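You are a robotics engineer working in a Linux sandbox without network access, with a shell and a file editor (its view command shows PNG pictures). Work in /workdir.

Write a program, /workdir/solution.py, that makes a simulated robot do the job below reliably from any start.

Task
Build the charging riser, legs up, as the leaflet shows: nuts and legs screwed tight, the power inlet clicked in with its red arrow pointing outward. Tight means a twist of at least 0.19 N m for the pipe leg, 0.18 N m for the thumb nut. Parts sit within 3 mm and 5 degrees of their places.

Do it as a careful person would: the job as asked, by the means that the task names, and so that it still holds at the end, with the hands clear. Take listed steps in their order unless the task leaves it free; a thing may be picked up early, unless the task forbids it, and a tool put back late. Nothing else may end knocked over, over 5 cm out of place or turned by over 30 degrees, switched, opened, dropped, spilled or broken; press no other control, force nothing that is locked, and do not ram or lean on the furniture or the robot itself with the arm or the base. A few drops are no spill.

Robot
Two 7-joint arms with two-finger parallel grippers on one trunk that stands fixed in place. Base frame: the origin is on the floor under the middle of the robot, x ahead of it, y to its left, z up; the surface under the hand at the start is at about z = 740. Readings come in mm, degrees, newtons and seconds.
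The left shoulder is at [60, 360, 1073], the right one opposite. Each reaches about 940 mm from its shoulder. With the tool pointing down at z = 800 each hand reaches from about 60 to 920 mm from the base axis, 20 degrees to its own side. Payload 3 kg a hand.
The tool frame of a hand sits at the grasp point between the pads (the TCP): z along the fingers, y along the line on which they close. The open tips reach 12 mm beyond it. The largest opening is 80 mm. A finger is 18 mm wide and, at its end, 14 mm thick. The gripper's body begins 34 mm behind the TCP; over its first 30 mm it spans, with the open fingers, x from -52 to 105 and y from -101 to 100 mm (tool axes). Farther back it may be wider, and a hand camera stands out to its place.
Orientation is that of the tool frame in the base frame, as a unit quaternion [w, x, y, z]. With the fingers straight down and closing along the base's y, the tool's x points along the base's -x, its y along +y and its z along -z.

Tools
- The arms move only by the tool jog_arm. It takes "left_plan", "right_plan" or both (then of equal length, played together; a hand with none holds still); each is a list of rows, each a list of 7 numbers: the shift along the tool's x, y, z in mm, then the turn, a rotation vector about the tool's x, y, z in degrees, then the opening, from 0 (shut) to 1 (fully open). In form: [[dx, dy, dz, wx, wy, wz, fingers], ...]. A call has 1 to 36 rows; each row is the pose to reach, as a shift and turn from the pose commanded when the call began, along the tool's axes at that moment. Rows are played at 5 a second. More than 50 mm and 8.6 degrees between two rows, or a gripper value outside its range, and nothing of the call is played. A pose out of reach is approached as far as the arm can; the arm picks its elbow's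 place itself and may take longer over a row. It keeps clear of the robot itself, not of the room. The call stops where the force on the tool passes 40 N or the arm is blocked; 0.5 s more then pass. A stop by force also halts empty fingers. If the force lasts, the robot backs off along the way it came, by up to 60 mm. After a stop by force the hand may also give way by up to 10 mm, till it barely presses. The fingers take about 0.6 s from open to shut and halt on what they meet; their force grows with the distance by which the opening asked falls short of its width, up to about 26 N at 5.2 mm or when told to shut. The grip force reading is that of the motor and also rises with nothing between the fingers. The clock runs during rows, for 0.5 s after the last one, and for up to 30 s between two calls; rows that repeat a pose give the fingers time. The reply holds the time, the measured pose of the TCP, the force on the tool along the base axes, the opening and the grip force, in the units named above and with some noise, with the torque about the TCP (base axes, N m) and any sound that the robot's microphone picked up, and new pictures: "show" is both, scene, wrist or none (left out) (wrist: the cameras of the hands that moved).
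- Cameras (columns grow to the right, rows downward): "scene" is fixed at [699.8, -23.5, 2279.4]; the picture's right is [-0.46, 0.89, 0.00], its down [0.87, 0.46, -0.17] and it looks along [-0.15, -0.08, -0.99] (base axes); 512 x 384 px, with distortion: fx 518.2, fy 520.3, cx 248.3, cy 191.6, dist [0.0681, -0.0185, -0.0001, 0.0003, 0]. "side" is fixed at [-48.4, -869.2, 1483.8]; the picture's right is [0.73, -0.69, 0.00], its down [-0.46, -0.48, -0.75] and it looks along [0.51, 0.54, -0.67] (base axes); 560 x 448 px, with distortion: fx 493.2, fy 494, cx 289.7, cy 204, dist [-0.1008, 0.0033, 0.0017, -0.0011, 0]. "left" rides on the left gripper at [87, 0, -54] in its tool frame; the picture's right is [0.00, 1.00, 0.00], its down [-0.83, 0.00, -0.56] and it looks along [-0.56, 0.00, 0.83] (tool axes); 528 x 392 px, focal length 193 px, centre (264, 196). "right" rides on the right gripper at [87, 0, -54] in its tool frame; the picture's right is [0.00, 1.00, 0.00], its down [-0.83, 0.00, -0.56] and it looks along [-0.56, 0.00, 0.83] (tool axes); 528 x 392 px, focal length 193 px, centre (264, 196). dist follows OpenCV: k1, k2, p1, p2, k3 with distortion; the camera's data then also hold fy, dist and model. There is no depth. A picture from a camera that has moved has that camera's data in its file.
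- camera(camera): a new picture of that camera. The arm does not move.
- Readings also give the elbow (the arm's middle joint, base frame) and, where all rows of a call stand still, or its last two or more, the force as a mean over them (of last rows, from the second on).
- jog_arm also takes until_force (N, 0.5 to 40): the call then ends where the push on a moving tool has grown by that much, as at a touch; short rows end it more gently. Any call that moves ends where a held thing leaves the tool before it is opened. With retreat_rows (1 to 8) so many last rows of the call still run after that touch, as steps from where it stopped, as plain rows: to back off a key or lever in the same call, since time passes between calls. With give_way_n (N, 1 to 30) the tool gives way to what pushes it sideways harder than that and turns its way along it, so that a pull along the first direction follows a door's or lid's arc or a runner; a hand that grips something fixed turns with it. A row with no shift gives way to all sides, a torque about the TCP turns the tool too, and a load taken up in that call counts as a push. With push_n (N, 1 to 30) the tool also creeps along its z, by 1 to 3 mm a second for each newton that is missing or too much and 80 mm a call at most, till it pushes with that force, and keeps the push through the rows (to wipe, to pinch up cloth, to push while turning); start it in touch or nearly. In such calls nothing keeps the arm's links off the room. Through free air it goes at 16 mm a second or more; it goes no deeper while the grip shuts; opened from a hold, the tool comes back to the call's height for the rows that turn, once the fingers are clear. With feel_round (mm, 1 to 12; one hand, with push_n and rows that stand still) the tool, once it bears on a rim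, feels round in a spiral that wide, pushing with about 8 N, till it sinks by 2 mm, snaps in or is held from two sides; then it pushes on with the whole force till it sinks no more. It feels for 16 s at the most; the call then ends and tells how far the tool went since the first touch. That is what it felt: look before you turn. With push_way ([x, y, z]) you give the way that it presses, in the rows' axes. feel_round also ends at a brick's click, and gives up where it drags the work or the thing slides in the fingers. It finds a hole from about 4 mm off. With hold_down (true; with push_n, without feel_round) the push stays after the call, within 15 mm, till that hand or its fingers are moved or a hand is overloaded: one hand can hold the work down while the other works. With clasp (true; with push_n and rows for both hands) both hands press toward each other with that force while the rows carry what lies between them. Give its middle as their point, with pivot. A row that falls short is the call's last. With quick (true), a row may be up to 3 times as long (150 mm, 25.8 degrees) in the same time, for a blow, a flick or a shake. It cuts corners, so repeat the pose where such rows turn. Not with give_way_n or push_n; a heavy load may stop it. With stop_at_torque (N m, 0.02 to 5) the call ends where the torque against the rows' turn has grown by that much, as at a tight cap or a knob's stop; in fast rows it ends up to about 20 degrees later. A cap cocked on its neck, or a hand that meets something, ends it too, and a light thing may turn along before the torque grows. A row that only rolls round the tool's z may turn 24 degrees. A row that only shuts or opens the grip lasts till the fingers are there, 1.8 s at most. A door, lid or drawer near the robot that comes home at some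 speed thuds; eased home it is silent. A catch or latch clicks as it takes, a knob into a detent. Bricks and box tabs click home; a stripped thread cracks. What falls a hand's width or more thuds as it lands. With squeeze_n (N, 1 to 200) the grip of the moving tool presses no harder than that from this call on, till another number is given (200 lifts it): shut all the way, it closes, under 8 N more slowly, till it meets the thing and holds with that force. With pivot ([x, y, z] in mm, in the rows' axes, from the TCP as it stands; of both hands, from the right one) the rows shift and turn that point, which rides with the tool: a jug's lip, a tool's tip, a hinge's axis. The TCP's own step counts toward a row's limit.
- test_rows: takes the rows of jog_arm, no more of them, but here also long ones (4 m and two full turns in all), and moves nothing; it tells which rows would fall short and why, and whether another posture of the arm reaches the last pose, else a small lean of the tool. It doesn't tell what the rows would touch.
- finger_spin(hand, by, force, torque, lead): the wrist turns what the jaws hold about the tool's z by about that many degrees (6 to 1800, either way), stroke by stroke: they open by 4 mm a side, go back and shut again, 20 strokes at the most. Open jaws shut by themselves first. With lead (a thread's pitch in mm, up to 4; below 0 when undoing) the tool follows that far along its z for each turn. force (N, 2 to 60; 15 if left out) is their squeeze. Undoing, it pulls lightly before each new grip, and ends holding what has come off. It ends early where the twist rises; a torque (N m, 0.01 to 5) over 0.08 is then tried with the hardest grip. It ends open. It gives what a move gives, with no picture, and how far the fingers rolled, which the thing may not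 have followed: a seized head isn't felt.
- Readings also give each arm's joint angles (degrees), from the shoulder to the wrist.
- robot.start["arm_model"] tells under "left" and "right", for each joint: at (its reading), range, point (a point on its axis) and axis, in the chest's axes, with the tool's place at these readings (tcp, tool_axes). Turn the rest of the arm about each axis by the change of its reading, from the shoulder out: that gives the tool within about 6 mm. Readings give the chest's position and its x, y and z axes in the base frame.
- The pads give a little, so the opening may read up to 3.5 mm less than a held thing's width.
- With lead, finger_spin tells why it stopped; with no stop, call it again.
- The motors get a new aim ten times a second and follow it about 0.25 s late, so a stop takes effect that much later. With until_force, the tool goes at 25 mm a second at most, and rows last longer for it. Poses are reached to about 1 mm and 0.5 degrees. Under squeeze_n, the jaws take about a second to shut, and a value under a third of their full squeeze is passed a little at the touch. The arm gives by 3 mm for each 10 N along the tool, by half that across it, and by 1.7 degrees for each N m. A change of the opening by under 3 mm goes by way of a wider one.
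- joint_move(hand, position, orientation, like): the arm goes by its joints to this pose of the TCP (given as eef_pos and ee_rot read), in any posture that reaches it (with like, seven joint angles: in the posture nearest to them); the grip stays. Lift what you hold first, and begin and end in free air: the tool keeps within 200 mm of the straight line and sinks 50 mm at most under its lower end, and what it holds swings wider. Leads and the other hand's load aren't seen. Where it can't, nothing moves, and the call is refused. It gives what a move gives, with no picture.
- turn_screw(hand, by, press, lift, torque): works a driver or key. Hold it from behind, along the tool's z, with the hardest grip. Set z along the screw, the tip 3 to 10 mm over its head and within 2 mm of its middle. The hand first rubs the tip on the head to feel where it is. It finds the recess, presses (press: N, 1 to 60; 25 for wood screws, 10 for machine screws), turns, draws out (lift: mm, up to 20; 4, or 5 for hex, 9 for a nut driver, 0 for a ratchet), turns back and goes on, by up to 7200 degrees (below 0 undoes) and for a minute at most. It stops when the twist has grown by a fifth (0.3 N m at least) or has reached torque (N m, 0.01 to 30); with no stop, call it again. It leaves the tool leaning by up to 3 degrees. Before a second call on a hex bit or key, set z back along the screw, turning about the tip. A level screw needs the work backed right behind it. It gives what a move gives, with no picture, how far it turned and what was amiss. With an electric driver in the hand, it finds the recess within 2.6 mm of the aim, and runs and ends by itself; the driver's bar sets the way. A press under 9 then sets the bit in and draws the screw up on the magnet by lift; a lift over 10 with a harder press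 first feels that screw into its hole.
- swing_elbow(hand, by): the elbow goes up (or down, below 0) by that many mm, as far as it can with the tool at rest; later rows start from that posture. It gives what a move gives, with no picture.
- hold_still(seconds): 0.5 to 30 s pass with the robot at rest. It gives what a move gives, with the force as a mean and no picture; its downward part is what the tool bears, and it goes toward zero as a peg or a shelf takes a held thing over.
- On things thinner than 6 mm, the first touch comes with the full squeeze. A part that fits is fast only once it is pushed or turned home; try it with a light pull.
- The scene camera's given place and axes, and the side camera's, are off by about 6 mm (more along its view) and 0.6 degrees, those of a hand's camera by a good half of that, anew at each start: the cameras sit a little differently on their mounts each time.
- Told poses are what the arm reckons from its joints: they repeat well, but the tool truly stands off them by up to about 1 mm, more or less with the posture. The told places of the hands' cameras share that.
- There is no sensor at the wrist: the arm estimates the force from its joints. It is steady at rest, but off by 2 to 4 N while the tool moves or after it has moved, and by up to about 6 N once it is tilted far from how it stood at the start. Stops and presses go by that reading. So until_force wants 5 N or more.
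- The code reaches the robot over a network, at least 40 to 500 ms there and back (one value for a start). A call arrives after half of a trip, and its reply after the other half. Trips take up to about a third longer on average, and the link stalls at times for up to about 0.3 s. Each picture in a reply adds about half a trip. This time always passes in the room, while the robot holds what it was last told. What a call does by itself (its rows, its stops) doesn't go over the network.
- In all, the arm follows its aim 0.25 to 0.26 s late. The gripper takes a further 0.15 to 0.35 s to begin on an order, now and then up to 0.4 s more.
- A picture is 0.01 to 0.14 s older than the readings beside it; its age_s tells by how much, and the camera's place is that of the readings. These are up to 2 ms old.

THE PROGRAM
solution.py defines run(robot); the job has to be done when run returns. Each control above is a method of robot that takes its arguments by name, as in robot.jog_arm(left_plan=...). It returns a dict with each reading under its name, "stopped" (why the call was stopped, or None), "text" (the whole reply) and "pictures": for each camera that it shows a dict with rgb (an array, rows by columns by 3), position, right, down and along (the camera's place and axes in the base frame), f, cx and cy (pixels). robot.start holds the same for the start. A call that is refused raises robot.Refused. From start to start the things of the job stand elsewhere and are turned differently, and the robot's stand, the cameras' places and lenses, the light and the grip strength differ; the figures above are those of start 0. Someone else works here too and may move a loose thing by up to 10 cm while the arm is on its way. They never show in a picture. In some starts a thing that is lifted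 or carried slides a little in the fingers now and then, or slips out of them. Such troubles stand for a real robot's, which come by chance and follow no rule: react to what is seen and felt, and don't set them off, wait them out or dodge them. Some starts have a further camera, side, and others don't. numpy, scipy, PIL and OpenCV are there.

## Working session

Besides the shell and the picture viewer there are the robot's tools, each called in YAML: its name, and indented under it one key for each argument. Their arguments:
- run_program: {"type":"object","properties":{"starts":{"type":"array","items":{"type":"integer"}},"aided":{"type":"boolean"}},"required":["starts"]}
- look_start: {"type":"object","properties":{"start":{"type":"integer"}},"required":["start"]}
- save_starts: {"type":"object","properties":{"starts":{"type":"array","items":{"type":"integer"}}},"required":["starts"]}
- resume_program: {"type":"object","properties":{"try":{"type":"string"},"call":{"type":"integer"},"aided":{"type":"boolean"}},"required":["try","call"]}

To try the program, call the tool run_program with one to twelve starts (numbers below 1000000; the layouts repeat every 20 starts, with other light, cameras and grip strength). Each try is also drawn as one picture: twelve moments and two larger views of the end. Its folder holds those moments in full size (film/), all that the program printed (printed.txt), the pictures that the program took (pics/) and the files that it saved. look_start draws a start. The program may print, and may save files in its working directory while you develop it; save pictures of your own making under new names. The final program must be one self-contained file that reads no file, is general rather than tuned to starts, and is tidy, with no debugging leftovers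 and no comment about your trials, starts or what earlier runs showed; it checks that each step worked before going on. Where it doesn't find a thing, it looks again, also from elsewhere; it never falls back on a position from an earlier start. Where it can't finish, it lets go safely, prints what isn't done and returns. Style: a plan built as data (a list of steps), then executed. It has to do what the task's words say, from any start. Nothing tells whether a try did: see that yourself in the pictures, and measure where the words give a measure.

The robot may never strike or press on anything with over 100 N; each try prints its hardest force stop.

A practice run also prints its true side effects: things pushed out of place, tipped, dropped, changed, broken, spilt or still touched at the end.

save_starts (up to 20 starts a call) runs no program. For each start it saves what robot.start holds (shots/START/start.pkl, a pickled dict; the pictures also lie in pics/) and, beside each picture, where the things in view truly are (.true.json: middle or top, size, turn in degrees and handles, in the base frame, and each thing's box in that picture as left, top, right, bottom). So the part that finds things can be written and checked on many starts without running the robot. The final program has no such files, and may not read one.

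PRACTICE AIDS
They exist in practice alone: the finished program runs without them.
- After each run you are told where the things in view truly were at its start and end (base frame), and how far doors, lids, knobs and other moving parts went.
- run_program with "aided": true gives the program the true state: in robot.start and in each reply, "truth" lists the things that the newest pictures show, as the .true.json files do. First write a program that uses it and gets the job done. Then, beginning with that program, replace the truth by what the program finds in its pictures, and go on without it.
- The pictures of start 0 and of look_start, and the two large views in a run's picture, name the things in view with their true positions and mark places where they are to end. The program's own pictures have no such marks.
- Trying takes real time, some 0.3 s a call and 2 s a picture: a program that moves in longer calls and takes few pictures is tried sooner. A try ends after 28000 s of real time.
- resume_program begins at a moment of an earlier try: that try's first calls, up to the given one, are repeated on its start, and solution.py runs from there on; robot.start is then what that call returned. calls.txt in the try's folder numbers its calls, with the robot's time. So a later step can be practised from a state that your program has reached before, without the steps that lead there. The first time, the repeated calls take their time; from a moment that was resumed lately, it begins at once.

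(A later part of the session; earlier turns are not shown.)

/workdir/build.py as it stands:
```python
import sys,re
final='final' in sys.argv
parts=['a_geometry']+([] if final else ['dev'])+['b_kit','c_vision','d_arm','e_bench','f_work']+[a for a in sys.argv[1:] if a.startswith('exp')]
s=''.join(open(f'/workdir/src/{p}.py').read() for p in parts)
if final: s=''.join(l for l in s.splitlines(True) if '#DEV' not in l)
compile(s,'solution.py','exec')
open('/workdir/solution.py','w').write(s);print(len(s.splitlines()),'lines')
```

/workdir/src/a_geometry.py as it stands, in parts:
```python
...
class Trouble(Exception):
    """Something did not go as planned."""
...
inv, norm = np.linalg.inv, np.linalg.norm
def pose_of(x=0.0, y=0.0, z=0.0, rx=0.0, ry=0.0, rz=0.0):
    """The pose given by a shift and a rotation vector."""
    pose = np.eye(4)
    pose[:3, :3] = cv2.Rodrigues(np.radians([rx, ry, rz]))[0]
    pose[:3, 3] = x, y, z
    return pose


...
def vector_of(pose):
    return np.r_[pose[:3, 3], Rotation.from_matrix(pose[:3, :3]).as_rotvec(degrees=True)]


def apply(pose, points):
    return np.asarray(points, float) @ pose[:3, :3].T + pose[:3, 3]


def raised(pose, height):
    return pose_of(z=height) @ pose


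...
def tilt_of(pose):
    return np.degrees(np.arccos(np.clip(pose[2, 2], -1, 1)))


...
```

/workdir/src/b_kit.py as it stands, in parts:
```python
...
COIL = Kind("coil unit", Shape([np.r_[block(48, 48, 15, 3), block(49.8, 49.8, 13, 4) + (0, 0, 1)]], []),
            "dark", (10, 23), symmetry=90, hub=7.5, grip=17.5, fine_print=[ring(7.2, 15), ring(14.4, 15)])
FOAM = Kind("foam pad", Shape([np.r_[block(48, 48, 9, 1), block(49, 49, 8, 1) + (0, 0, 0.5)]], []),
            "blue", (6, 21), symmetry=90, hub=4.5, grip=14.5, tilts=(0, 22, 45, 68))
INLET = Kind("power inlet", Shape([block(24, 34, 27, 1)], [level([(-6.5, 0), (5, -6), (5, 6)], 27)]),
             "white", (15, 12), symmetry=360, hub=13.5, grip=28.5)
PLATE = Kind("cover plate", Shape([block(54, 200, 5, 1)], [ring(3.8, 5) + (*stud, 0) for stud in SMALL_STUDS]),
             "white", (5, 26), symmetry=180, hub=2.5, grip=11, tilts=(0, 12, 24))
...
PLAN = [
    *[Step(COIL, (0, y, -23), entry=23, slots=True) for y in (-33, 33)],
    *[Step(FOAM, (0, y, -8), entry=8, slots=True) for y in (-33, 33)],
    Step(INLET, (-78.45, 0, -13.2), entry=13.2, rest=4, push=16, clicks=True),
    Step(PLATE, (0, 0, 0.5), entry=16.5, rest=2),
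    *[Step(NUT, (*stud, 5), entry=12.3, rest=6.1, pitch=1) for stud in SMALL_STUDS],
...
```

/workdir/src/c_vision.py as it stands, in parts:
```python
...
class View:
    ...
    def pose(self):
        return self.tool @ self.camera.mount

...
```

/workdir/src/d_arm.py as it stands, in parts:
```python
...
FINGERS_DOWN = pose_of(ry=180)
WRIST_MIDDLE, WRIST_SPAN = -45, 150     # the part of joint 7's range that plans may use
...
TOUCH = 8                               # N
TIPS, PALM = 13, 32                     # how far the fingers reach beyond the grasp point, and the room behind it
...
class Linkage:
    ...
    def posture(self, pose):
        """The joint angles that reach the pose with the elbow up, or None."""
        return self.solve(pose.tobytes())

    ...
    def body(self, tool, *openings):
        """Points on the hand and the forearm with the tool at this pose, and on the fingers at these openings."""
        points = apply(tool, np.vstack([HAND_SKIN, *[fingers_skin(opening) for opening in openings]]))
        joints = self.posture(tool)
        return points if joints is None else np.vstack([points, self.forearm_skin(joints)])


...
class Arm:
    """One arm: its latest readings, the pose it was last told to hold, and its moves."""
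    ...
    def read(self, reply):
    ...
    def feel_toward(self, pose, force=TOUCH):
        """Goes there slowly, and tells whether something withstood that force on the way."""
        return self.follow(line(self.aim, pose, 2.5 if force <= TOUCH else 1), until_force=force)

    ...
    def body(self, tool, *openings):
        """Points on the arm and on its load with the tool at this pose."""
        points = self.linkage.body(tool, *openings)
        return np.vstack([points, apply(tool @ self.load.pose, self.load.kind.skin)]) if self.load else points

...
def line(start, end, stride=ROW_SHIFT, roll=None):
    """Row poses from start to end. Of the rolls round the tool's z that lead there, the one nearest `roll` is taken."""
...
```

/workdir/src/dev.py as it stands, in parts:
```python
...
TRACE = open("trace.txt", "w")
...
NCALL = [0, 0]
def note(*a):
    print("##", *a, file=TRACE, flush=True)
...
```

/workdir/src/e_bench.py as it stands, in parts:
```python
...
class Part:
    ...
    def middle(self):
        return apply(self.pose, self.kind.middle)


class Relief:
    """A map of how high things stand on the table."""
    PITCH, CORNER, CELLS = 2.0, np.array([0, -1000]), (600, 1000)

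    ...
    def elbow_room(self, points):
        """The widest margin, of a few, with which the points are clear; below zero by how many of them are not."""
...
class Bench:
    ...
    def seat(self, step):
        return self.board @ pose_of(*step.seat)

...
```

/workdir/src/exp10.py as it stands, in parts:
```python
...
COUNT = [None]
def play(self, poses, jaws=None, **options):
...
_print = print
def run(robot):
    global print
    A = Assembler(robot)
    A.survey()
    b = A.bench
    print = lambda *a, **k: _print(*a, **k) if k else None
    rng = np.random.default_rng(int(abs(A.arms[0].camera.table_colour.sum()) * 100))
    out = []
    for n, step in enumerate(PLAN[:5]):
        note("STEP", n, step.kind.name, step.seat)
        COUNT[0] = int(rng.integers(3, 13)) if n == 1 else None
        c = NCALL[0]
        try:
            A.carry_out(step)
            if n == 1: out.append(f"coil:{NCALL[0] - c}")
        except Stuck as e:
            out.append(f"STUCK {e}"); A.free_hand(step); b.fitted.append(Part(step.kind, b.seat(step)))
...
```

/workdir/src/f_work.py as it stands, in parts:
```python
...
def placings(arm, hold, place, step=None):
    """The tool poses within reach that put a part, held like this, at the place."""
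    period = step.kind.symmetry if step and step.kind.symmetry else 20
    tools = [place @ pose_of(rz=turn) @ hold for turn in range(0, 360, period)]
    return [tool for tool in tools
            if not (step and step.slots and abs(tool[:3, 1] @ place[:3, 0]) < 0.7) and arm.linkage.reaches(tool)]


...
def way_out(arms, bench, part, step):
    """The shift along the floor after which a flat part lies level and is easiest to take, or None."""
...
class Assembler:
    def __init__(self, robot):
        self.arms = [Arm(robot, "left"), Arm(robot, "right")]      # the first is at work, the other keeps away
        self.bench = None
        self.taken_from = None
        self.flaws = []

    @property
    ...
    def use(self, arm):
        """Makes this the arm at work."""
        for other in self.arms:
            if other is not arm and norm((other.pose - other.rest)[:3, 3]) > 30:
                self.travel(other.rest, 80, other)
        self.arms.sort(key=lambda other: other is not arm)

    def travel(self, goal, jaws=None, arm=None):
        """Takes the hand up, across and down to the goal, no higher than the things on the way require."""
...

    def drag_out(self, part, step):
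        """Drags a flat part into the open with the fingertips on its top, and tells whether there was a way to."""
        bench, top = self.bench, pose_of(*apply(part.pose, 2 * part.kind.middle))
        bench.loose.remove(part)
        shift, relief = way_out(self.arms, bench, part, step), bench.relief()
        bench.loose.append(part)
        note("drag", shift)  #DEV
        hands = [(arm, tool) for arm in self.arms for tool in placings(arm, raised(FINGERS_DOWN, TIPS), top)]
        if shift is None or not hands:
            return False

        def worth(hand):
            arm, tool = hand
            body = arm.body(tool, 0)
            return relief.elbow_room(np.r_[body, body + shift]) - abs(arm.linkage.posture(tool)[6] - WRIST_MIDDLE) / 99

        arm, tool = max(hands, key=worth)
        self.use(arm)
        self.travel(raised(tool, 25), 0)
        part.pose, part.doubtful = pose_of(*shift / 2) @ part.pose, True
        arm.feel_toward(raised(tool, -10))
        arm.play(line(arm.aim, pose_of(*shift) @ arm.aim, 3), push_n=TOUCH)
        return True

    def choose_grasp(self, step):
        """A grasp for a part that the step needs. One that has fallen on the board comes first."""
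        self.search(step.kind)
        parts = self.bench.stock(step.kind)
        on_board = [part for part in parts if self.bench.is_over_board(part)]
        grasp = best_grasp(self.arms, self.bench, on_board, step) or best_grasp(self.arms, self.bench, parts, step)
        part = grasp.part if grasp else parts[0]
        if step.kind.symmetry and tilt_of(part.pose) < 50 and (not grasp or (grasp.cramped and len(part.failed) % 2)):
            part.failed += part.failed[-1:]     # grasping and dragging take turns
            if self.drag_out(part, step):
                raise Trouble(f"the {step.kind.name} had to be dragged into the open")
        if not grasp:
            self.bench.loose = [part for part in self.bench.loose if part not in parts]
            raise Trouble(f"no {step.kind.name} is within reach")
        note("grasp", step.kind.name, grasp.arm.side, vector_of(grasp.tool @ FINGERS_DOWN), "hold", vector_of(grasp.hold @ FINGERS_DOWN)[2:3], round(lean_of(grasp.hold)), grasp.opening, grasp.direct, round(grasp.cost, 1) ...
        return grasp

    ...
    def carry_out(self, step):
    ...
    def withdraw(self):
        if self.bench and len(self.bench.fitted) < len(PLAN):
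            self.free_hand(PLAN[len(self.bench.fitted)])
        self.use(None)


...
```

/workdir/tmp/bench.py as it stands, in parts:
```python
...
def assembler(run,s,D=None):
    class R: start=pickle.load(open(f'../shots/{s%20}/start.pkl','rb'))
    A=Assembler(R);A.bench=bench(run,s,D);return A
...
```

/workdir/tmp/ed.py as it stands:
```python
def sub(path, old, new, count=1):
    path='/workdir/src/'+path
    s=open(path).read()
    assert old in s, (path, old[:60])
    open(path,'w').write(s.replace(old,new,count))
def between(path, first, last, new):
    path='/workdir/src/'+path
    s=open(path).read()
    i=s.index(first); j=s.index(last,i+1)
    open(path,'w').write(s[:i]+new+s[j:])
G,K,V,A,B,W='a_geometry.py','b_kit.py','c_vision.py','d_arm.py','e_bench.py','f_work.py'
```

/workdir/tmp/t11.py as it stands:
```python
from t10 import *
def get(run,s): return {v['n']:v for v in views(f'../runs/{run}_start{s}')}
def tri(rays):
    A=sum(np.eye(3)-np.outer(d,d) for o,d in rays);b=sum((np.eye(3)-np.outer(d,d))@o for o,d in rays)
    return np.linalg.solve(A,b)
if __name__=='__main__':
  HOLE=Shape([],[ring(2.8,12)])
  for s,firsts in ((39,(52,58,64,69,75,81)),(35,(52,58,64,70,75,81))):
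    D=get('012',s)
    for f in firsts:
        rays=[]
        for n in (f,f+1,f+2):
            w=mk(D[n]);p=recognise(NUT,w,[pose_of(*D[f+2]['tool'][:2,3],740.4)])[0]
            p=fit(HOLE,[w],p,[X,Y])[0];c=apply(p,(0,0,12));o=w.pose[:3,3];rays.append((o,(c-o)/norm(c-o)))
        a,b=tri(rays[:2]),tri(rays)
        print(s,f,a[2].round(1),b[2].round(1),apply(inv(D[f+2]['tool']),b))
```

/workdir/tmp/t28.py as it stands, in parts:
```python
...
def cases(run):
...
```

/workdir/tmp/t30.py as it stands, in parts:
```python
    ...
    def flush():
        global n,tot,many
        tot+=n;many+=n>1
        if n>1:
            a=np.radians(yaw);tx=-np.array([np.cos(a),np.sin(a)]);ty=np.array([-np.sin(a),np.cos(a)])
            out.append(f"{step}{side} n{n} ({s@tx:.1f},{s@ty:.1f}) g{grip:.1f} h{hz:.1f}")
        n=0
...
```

```bash
cd /workdir/tmp && cat > e5.py <<'EOF'
from ed import *
between(W,"    def drag_out(","    def choose_grasp(",'''    def shove(self, part, step):
        """Moves a flat part into the open with shut fingers, and tells whether there was a way to.

        One that leans on something is pushed off that by its upper edge, a level one is dragged by its top.
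        """
        bench, points, leans = self.bench, apply(part.pose, part.kind.skin), tilt_of(part.pose) > 14
        bench.loose.remove(part)
        if leans:
            downhill = part.pose[:3, 2] * (1, 1, 0) / norm(part.pose[:2, 2])
            edge = points[points[:, 2] > points[:, 2].max() - 3]
            shift, starts = 42 * downhill, edge[::3] - 20 * downhill - (0, 0, 11)
        else:
            shift = way_out(self.arms, bench, part, step)
            starts = [] if shift is None else [apply(part.pose, 2 * part.kind.middle)]
        relief, options = bench.relief(), []
        bench.loose.append(part)
        for arm, start in itertools.product(self.arms, starts):
            for tool in placings(arm, raised(FINGERS_DOWN, TIPS), pose_of(*start)):
                room = relief.elbow_room(np.vstack(arm.body(tool, 0) + np.linspace(0, 1, 4)[:, None, None] * shift))
                cost = norm(start - part.middle) + abs(arm.linkage.posture(tool)[6] - WRIST_MIDDLE) / 10
                options += [(cost + 80 / room + 20 * (arm is not self.arm), arm, tool)] if room > 0 else []
        note("shove", leans, shift, len(options))  #DEV
        if not options:
            return False
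        _, arm, tool = min(options, key=lambda option: option[0])
        self.use(arm)
        self.travel(raised(tool, 25), 0)
        part.pose, part.doubtful = pose_of(*shift / 2) @ part.pose, True
        arm.feel_toward(tool if leans else raised(tool, -8))
        if leans:
            arm.feel_toward(pose_of(*shift) @ arm.aim, 2 * TOUCH)
        else:
            arm.play(line(arm.aim, pose_of(*shift) @ arm.aim, 3), push_n=TOUCH)
        return True

''')
between(W,"        part = grasp.part if grasp else parts[0]","        if not grasp:\n            self.bench.loose",'''        part = grasp.part if grasp else parts[0]
        is_awkward = not grasp or (grasp.cramped and (grasp.cost > 160 or part.failed))
        if is_awkward and step.kind.symmetry and tilt_of(part.pose) < 50 and not self.has_shoved:
            self.has_shoved = self.shove(part, step)
            if self.has_shoved:
                raise Trouble(f"the {step.kind.name} had to be moved into the open")
        self.has_shoved = False     # shoving and grasping take turns
''')
sub(W,'''        self.taken_from = None
''','''        self.taken_from = None
        self.has_shoved = False
''')
EOF
python e5.py; cd ..; python tmp/lint.py | grep -v "^long"; grep -h "## grasp" runs/02[034]_*/trace.txt runs/019*/trace.txt | grep -E "coil|foam|inlet" | awk '$NF>100{print $3,$(NF-3),$(NF-1),$NF}' | tr '\n' ';'
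```

```text
unused resumed
power 72 False 133.1;coil 0 False 220.6;power 132 False 177.6;coil 0 False 245.9;coil 0 False 255.7;power 60 False 127.8;power 96 False 167.4;power 84 False 177.9;power 60 False 203.1;power 96 False 223.0;power 96 False 246.4;power 66 False 260.7;power 96 False 295.8;power 84 False 307.9;power 66 False 330.1;power 78 False 146.4;
```

```bash
cd /workdir/tmp && cat > e6.py <<'EOF'
from ed import *
sub(W,'''        is_awkward = not grasp or (grasp.cramped and (grasp.cost > 160 or part.failed))
''','''        is_awkward = not grasp or (grasp.cramped and (part.failed or (part.leans and part.kind is PLATE)))
''')
sub(W,'''        bench, points, leans = self.bench, apply(part.pose, part.kind.skin), tilt_of(part.pose) > 14
        bench.loose.remove(part)
        if leans:''','''        bench, points = self.bench, apply(part.pose, part.kind.skin)
        bench.loose.remove(part)
        if part.leans:''')
sub(W,'''        arm.feel_toward(tool if leans else raised(tool, -8))
        if leans:
            arm.feel_toward(pose_of(*shift) @ arm.aim, 2 * TOUCH)
        else:
''','''        if part.leans:
            arm.feel_toward(tool)
            arm.feel_toward(pose_of(*shift) @ arm.aim, 2 * TOUCH)
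        else:
            arm.feel_toward(raised(tool, -8))
''')
sub(W,'note("shove", leans,','note("shove", part.leans,')
sub(B,'''        return apply(self.pose, self.kind.middle)
''','''        return apply(self.pose, self.kind.middle)

    @property
    def leans(self):
        return tilt_of(self.pose) > 14
''')
EOF
python e6.py; cat > t36.py <<'EOF'
from bench import *
VERBOSE[0]=0
def go(run,s,cases):
    A=assembler(run,s);b=A.bench
    b.loose=[p for p in b.loose if p.kind not in (COIL,FOAM,INLET,PLATE)];b.fitted=[Part(s.kind,b.seat(s)) for s in PLAN[:5]]
    st=PLAN[5];log=[]
    def mv(arm,p,*a,**k): p=p[-1] if isinstance(p,list) else p;arm.aim=p;log.append((inv(b.board)@p)[:3,3].round())
    Arm.feel_toward=Arm.play=mv;A.travel=lambda *a:None;A.use=lambda a:None
    for p in cases(b):
        t=time.time();part=Part(PLATE,p);b.loose.append(part);log.clear();r=A.shove(part,st);b.loose.remove(part)
        print(vector_of(inv(b.board)@p).round(),round(tilt_of(p)),r,*log,'%.1fs'%(time.time()-t))
def c1(b):
    yield pose_of(559.53,-89.74,780.79,-31.01,6.69,152.66)
    for y in (-86,0):
      for r in (-38,-23,23):
        p=b.board@pose_of(np.sign(r)*(14 if abs(r)<30 else 0),y,0,ry=r);yield raised(p,b.board[2,3]-apply(p,PLATE.corners)[:,2].min())
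    yield b.board@pose_of(45,0,0)
go('023',65,c1)
def c2(b):
    yield pose_of(517.5,-318.5,752.1,21.2,-1.2,0)@pose_of(rz=90-6.5)@pose_of(z=-2.5)
go('019',41,c2)
def c3(b):
    yield pose_of(618,-229,765,33,4.7,0)@pose_of(rz=91)@pose_of(z=-2.5)
go('019',50,c3)
EOF
python t36.py
```

```text
[-11. -59.  10. -32.   5. 159.] 23 True [ 34. -60.  27.] [ -6. -47.  27.] 1.0s
[  0. -86.  17.  -0. -38.  -0.] 38 True [ 38. -93.  39.] [ -4. -93.  39.] 0.9s
[-14. -86.  11.  -0. -23.  -0.] 23 True [  30. -111.   26.] [ -12. -111.   26.] 1.1s
[ 14. -86.  11.   0.  23.  -0.] 23 True [ -30. -105.   26.] [  12. -105.   26.] 1.0s
[ -0.   0.  17.  -0. -38.  -0.] 38 True [38. -7. 39.] [-4. -7. 39.] 0.9s
[-14.   0.  11.  -0. -23.  -0.] 23 True [29. -7. 28.] [-13.  -7.  28.] 1.0s
[14.  0. 11.  0. 23. -0.] 23 True [-29.   4.  28.] [13.  4. 28.] 1.0s
[45.  0.  0.  0.  0.  0.] 0 True [45.  0. 10.] [ 35. -12.  10.] 1.4s
[  18. -236.  -21.   18.  -16.   89.] 21 False 0.6s
[  16. -245.   -9.   31.  -21.   94.] 33 True [ -47. -214.   16.] [ -37. -254.   16.] 0.2s
```

```bash
cd /workdir && python - <<'EOF'
s=open('src/exp10.py').read()
i=s.index("    for n, step in enumerate(PLAN[:5])")
s=s[:i]+'''    for n, step in enumerate(PLAN):
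        note("STEP", n, step.kind.name, step.seat)
        k = COUNT[0] = 23 if n == 5 else int(rng.integers(2, 19)) if rng.random() < (0.3 if n < 4 else 0.45) else None
        c = NCALL[0]
        try:
            A.carry_out(step)
            if k: out.append(f"{n}/{k}:{NCALL[0] - c}")
        except Exception as e:
            import traceback; traceback.print_exc(file=TRACE); TRACE.flush()
            out.append(f"{n}/{k}:STUCK {e}")
            break
    _print(*out, A.flaws)
    A.withdraw()
'''
open('src/exp11.py','w').write(s)
EOF
python build.py exp11
```

```text
1797 lines
```

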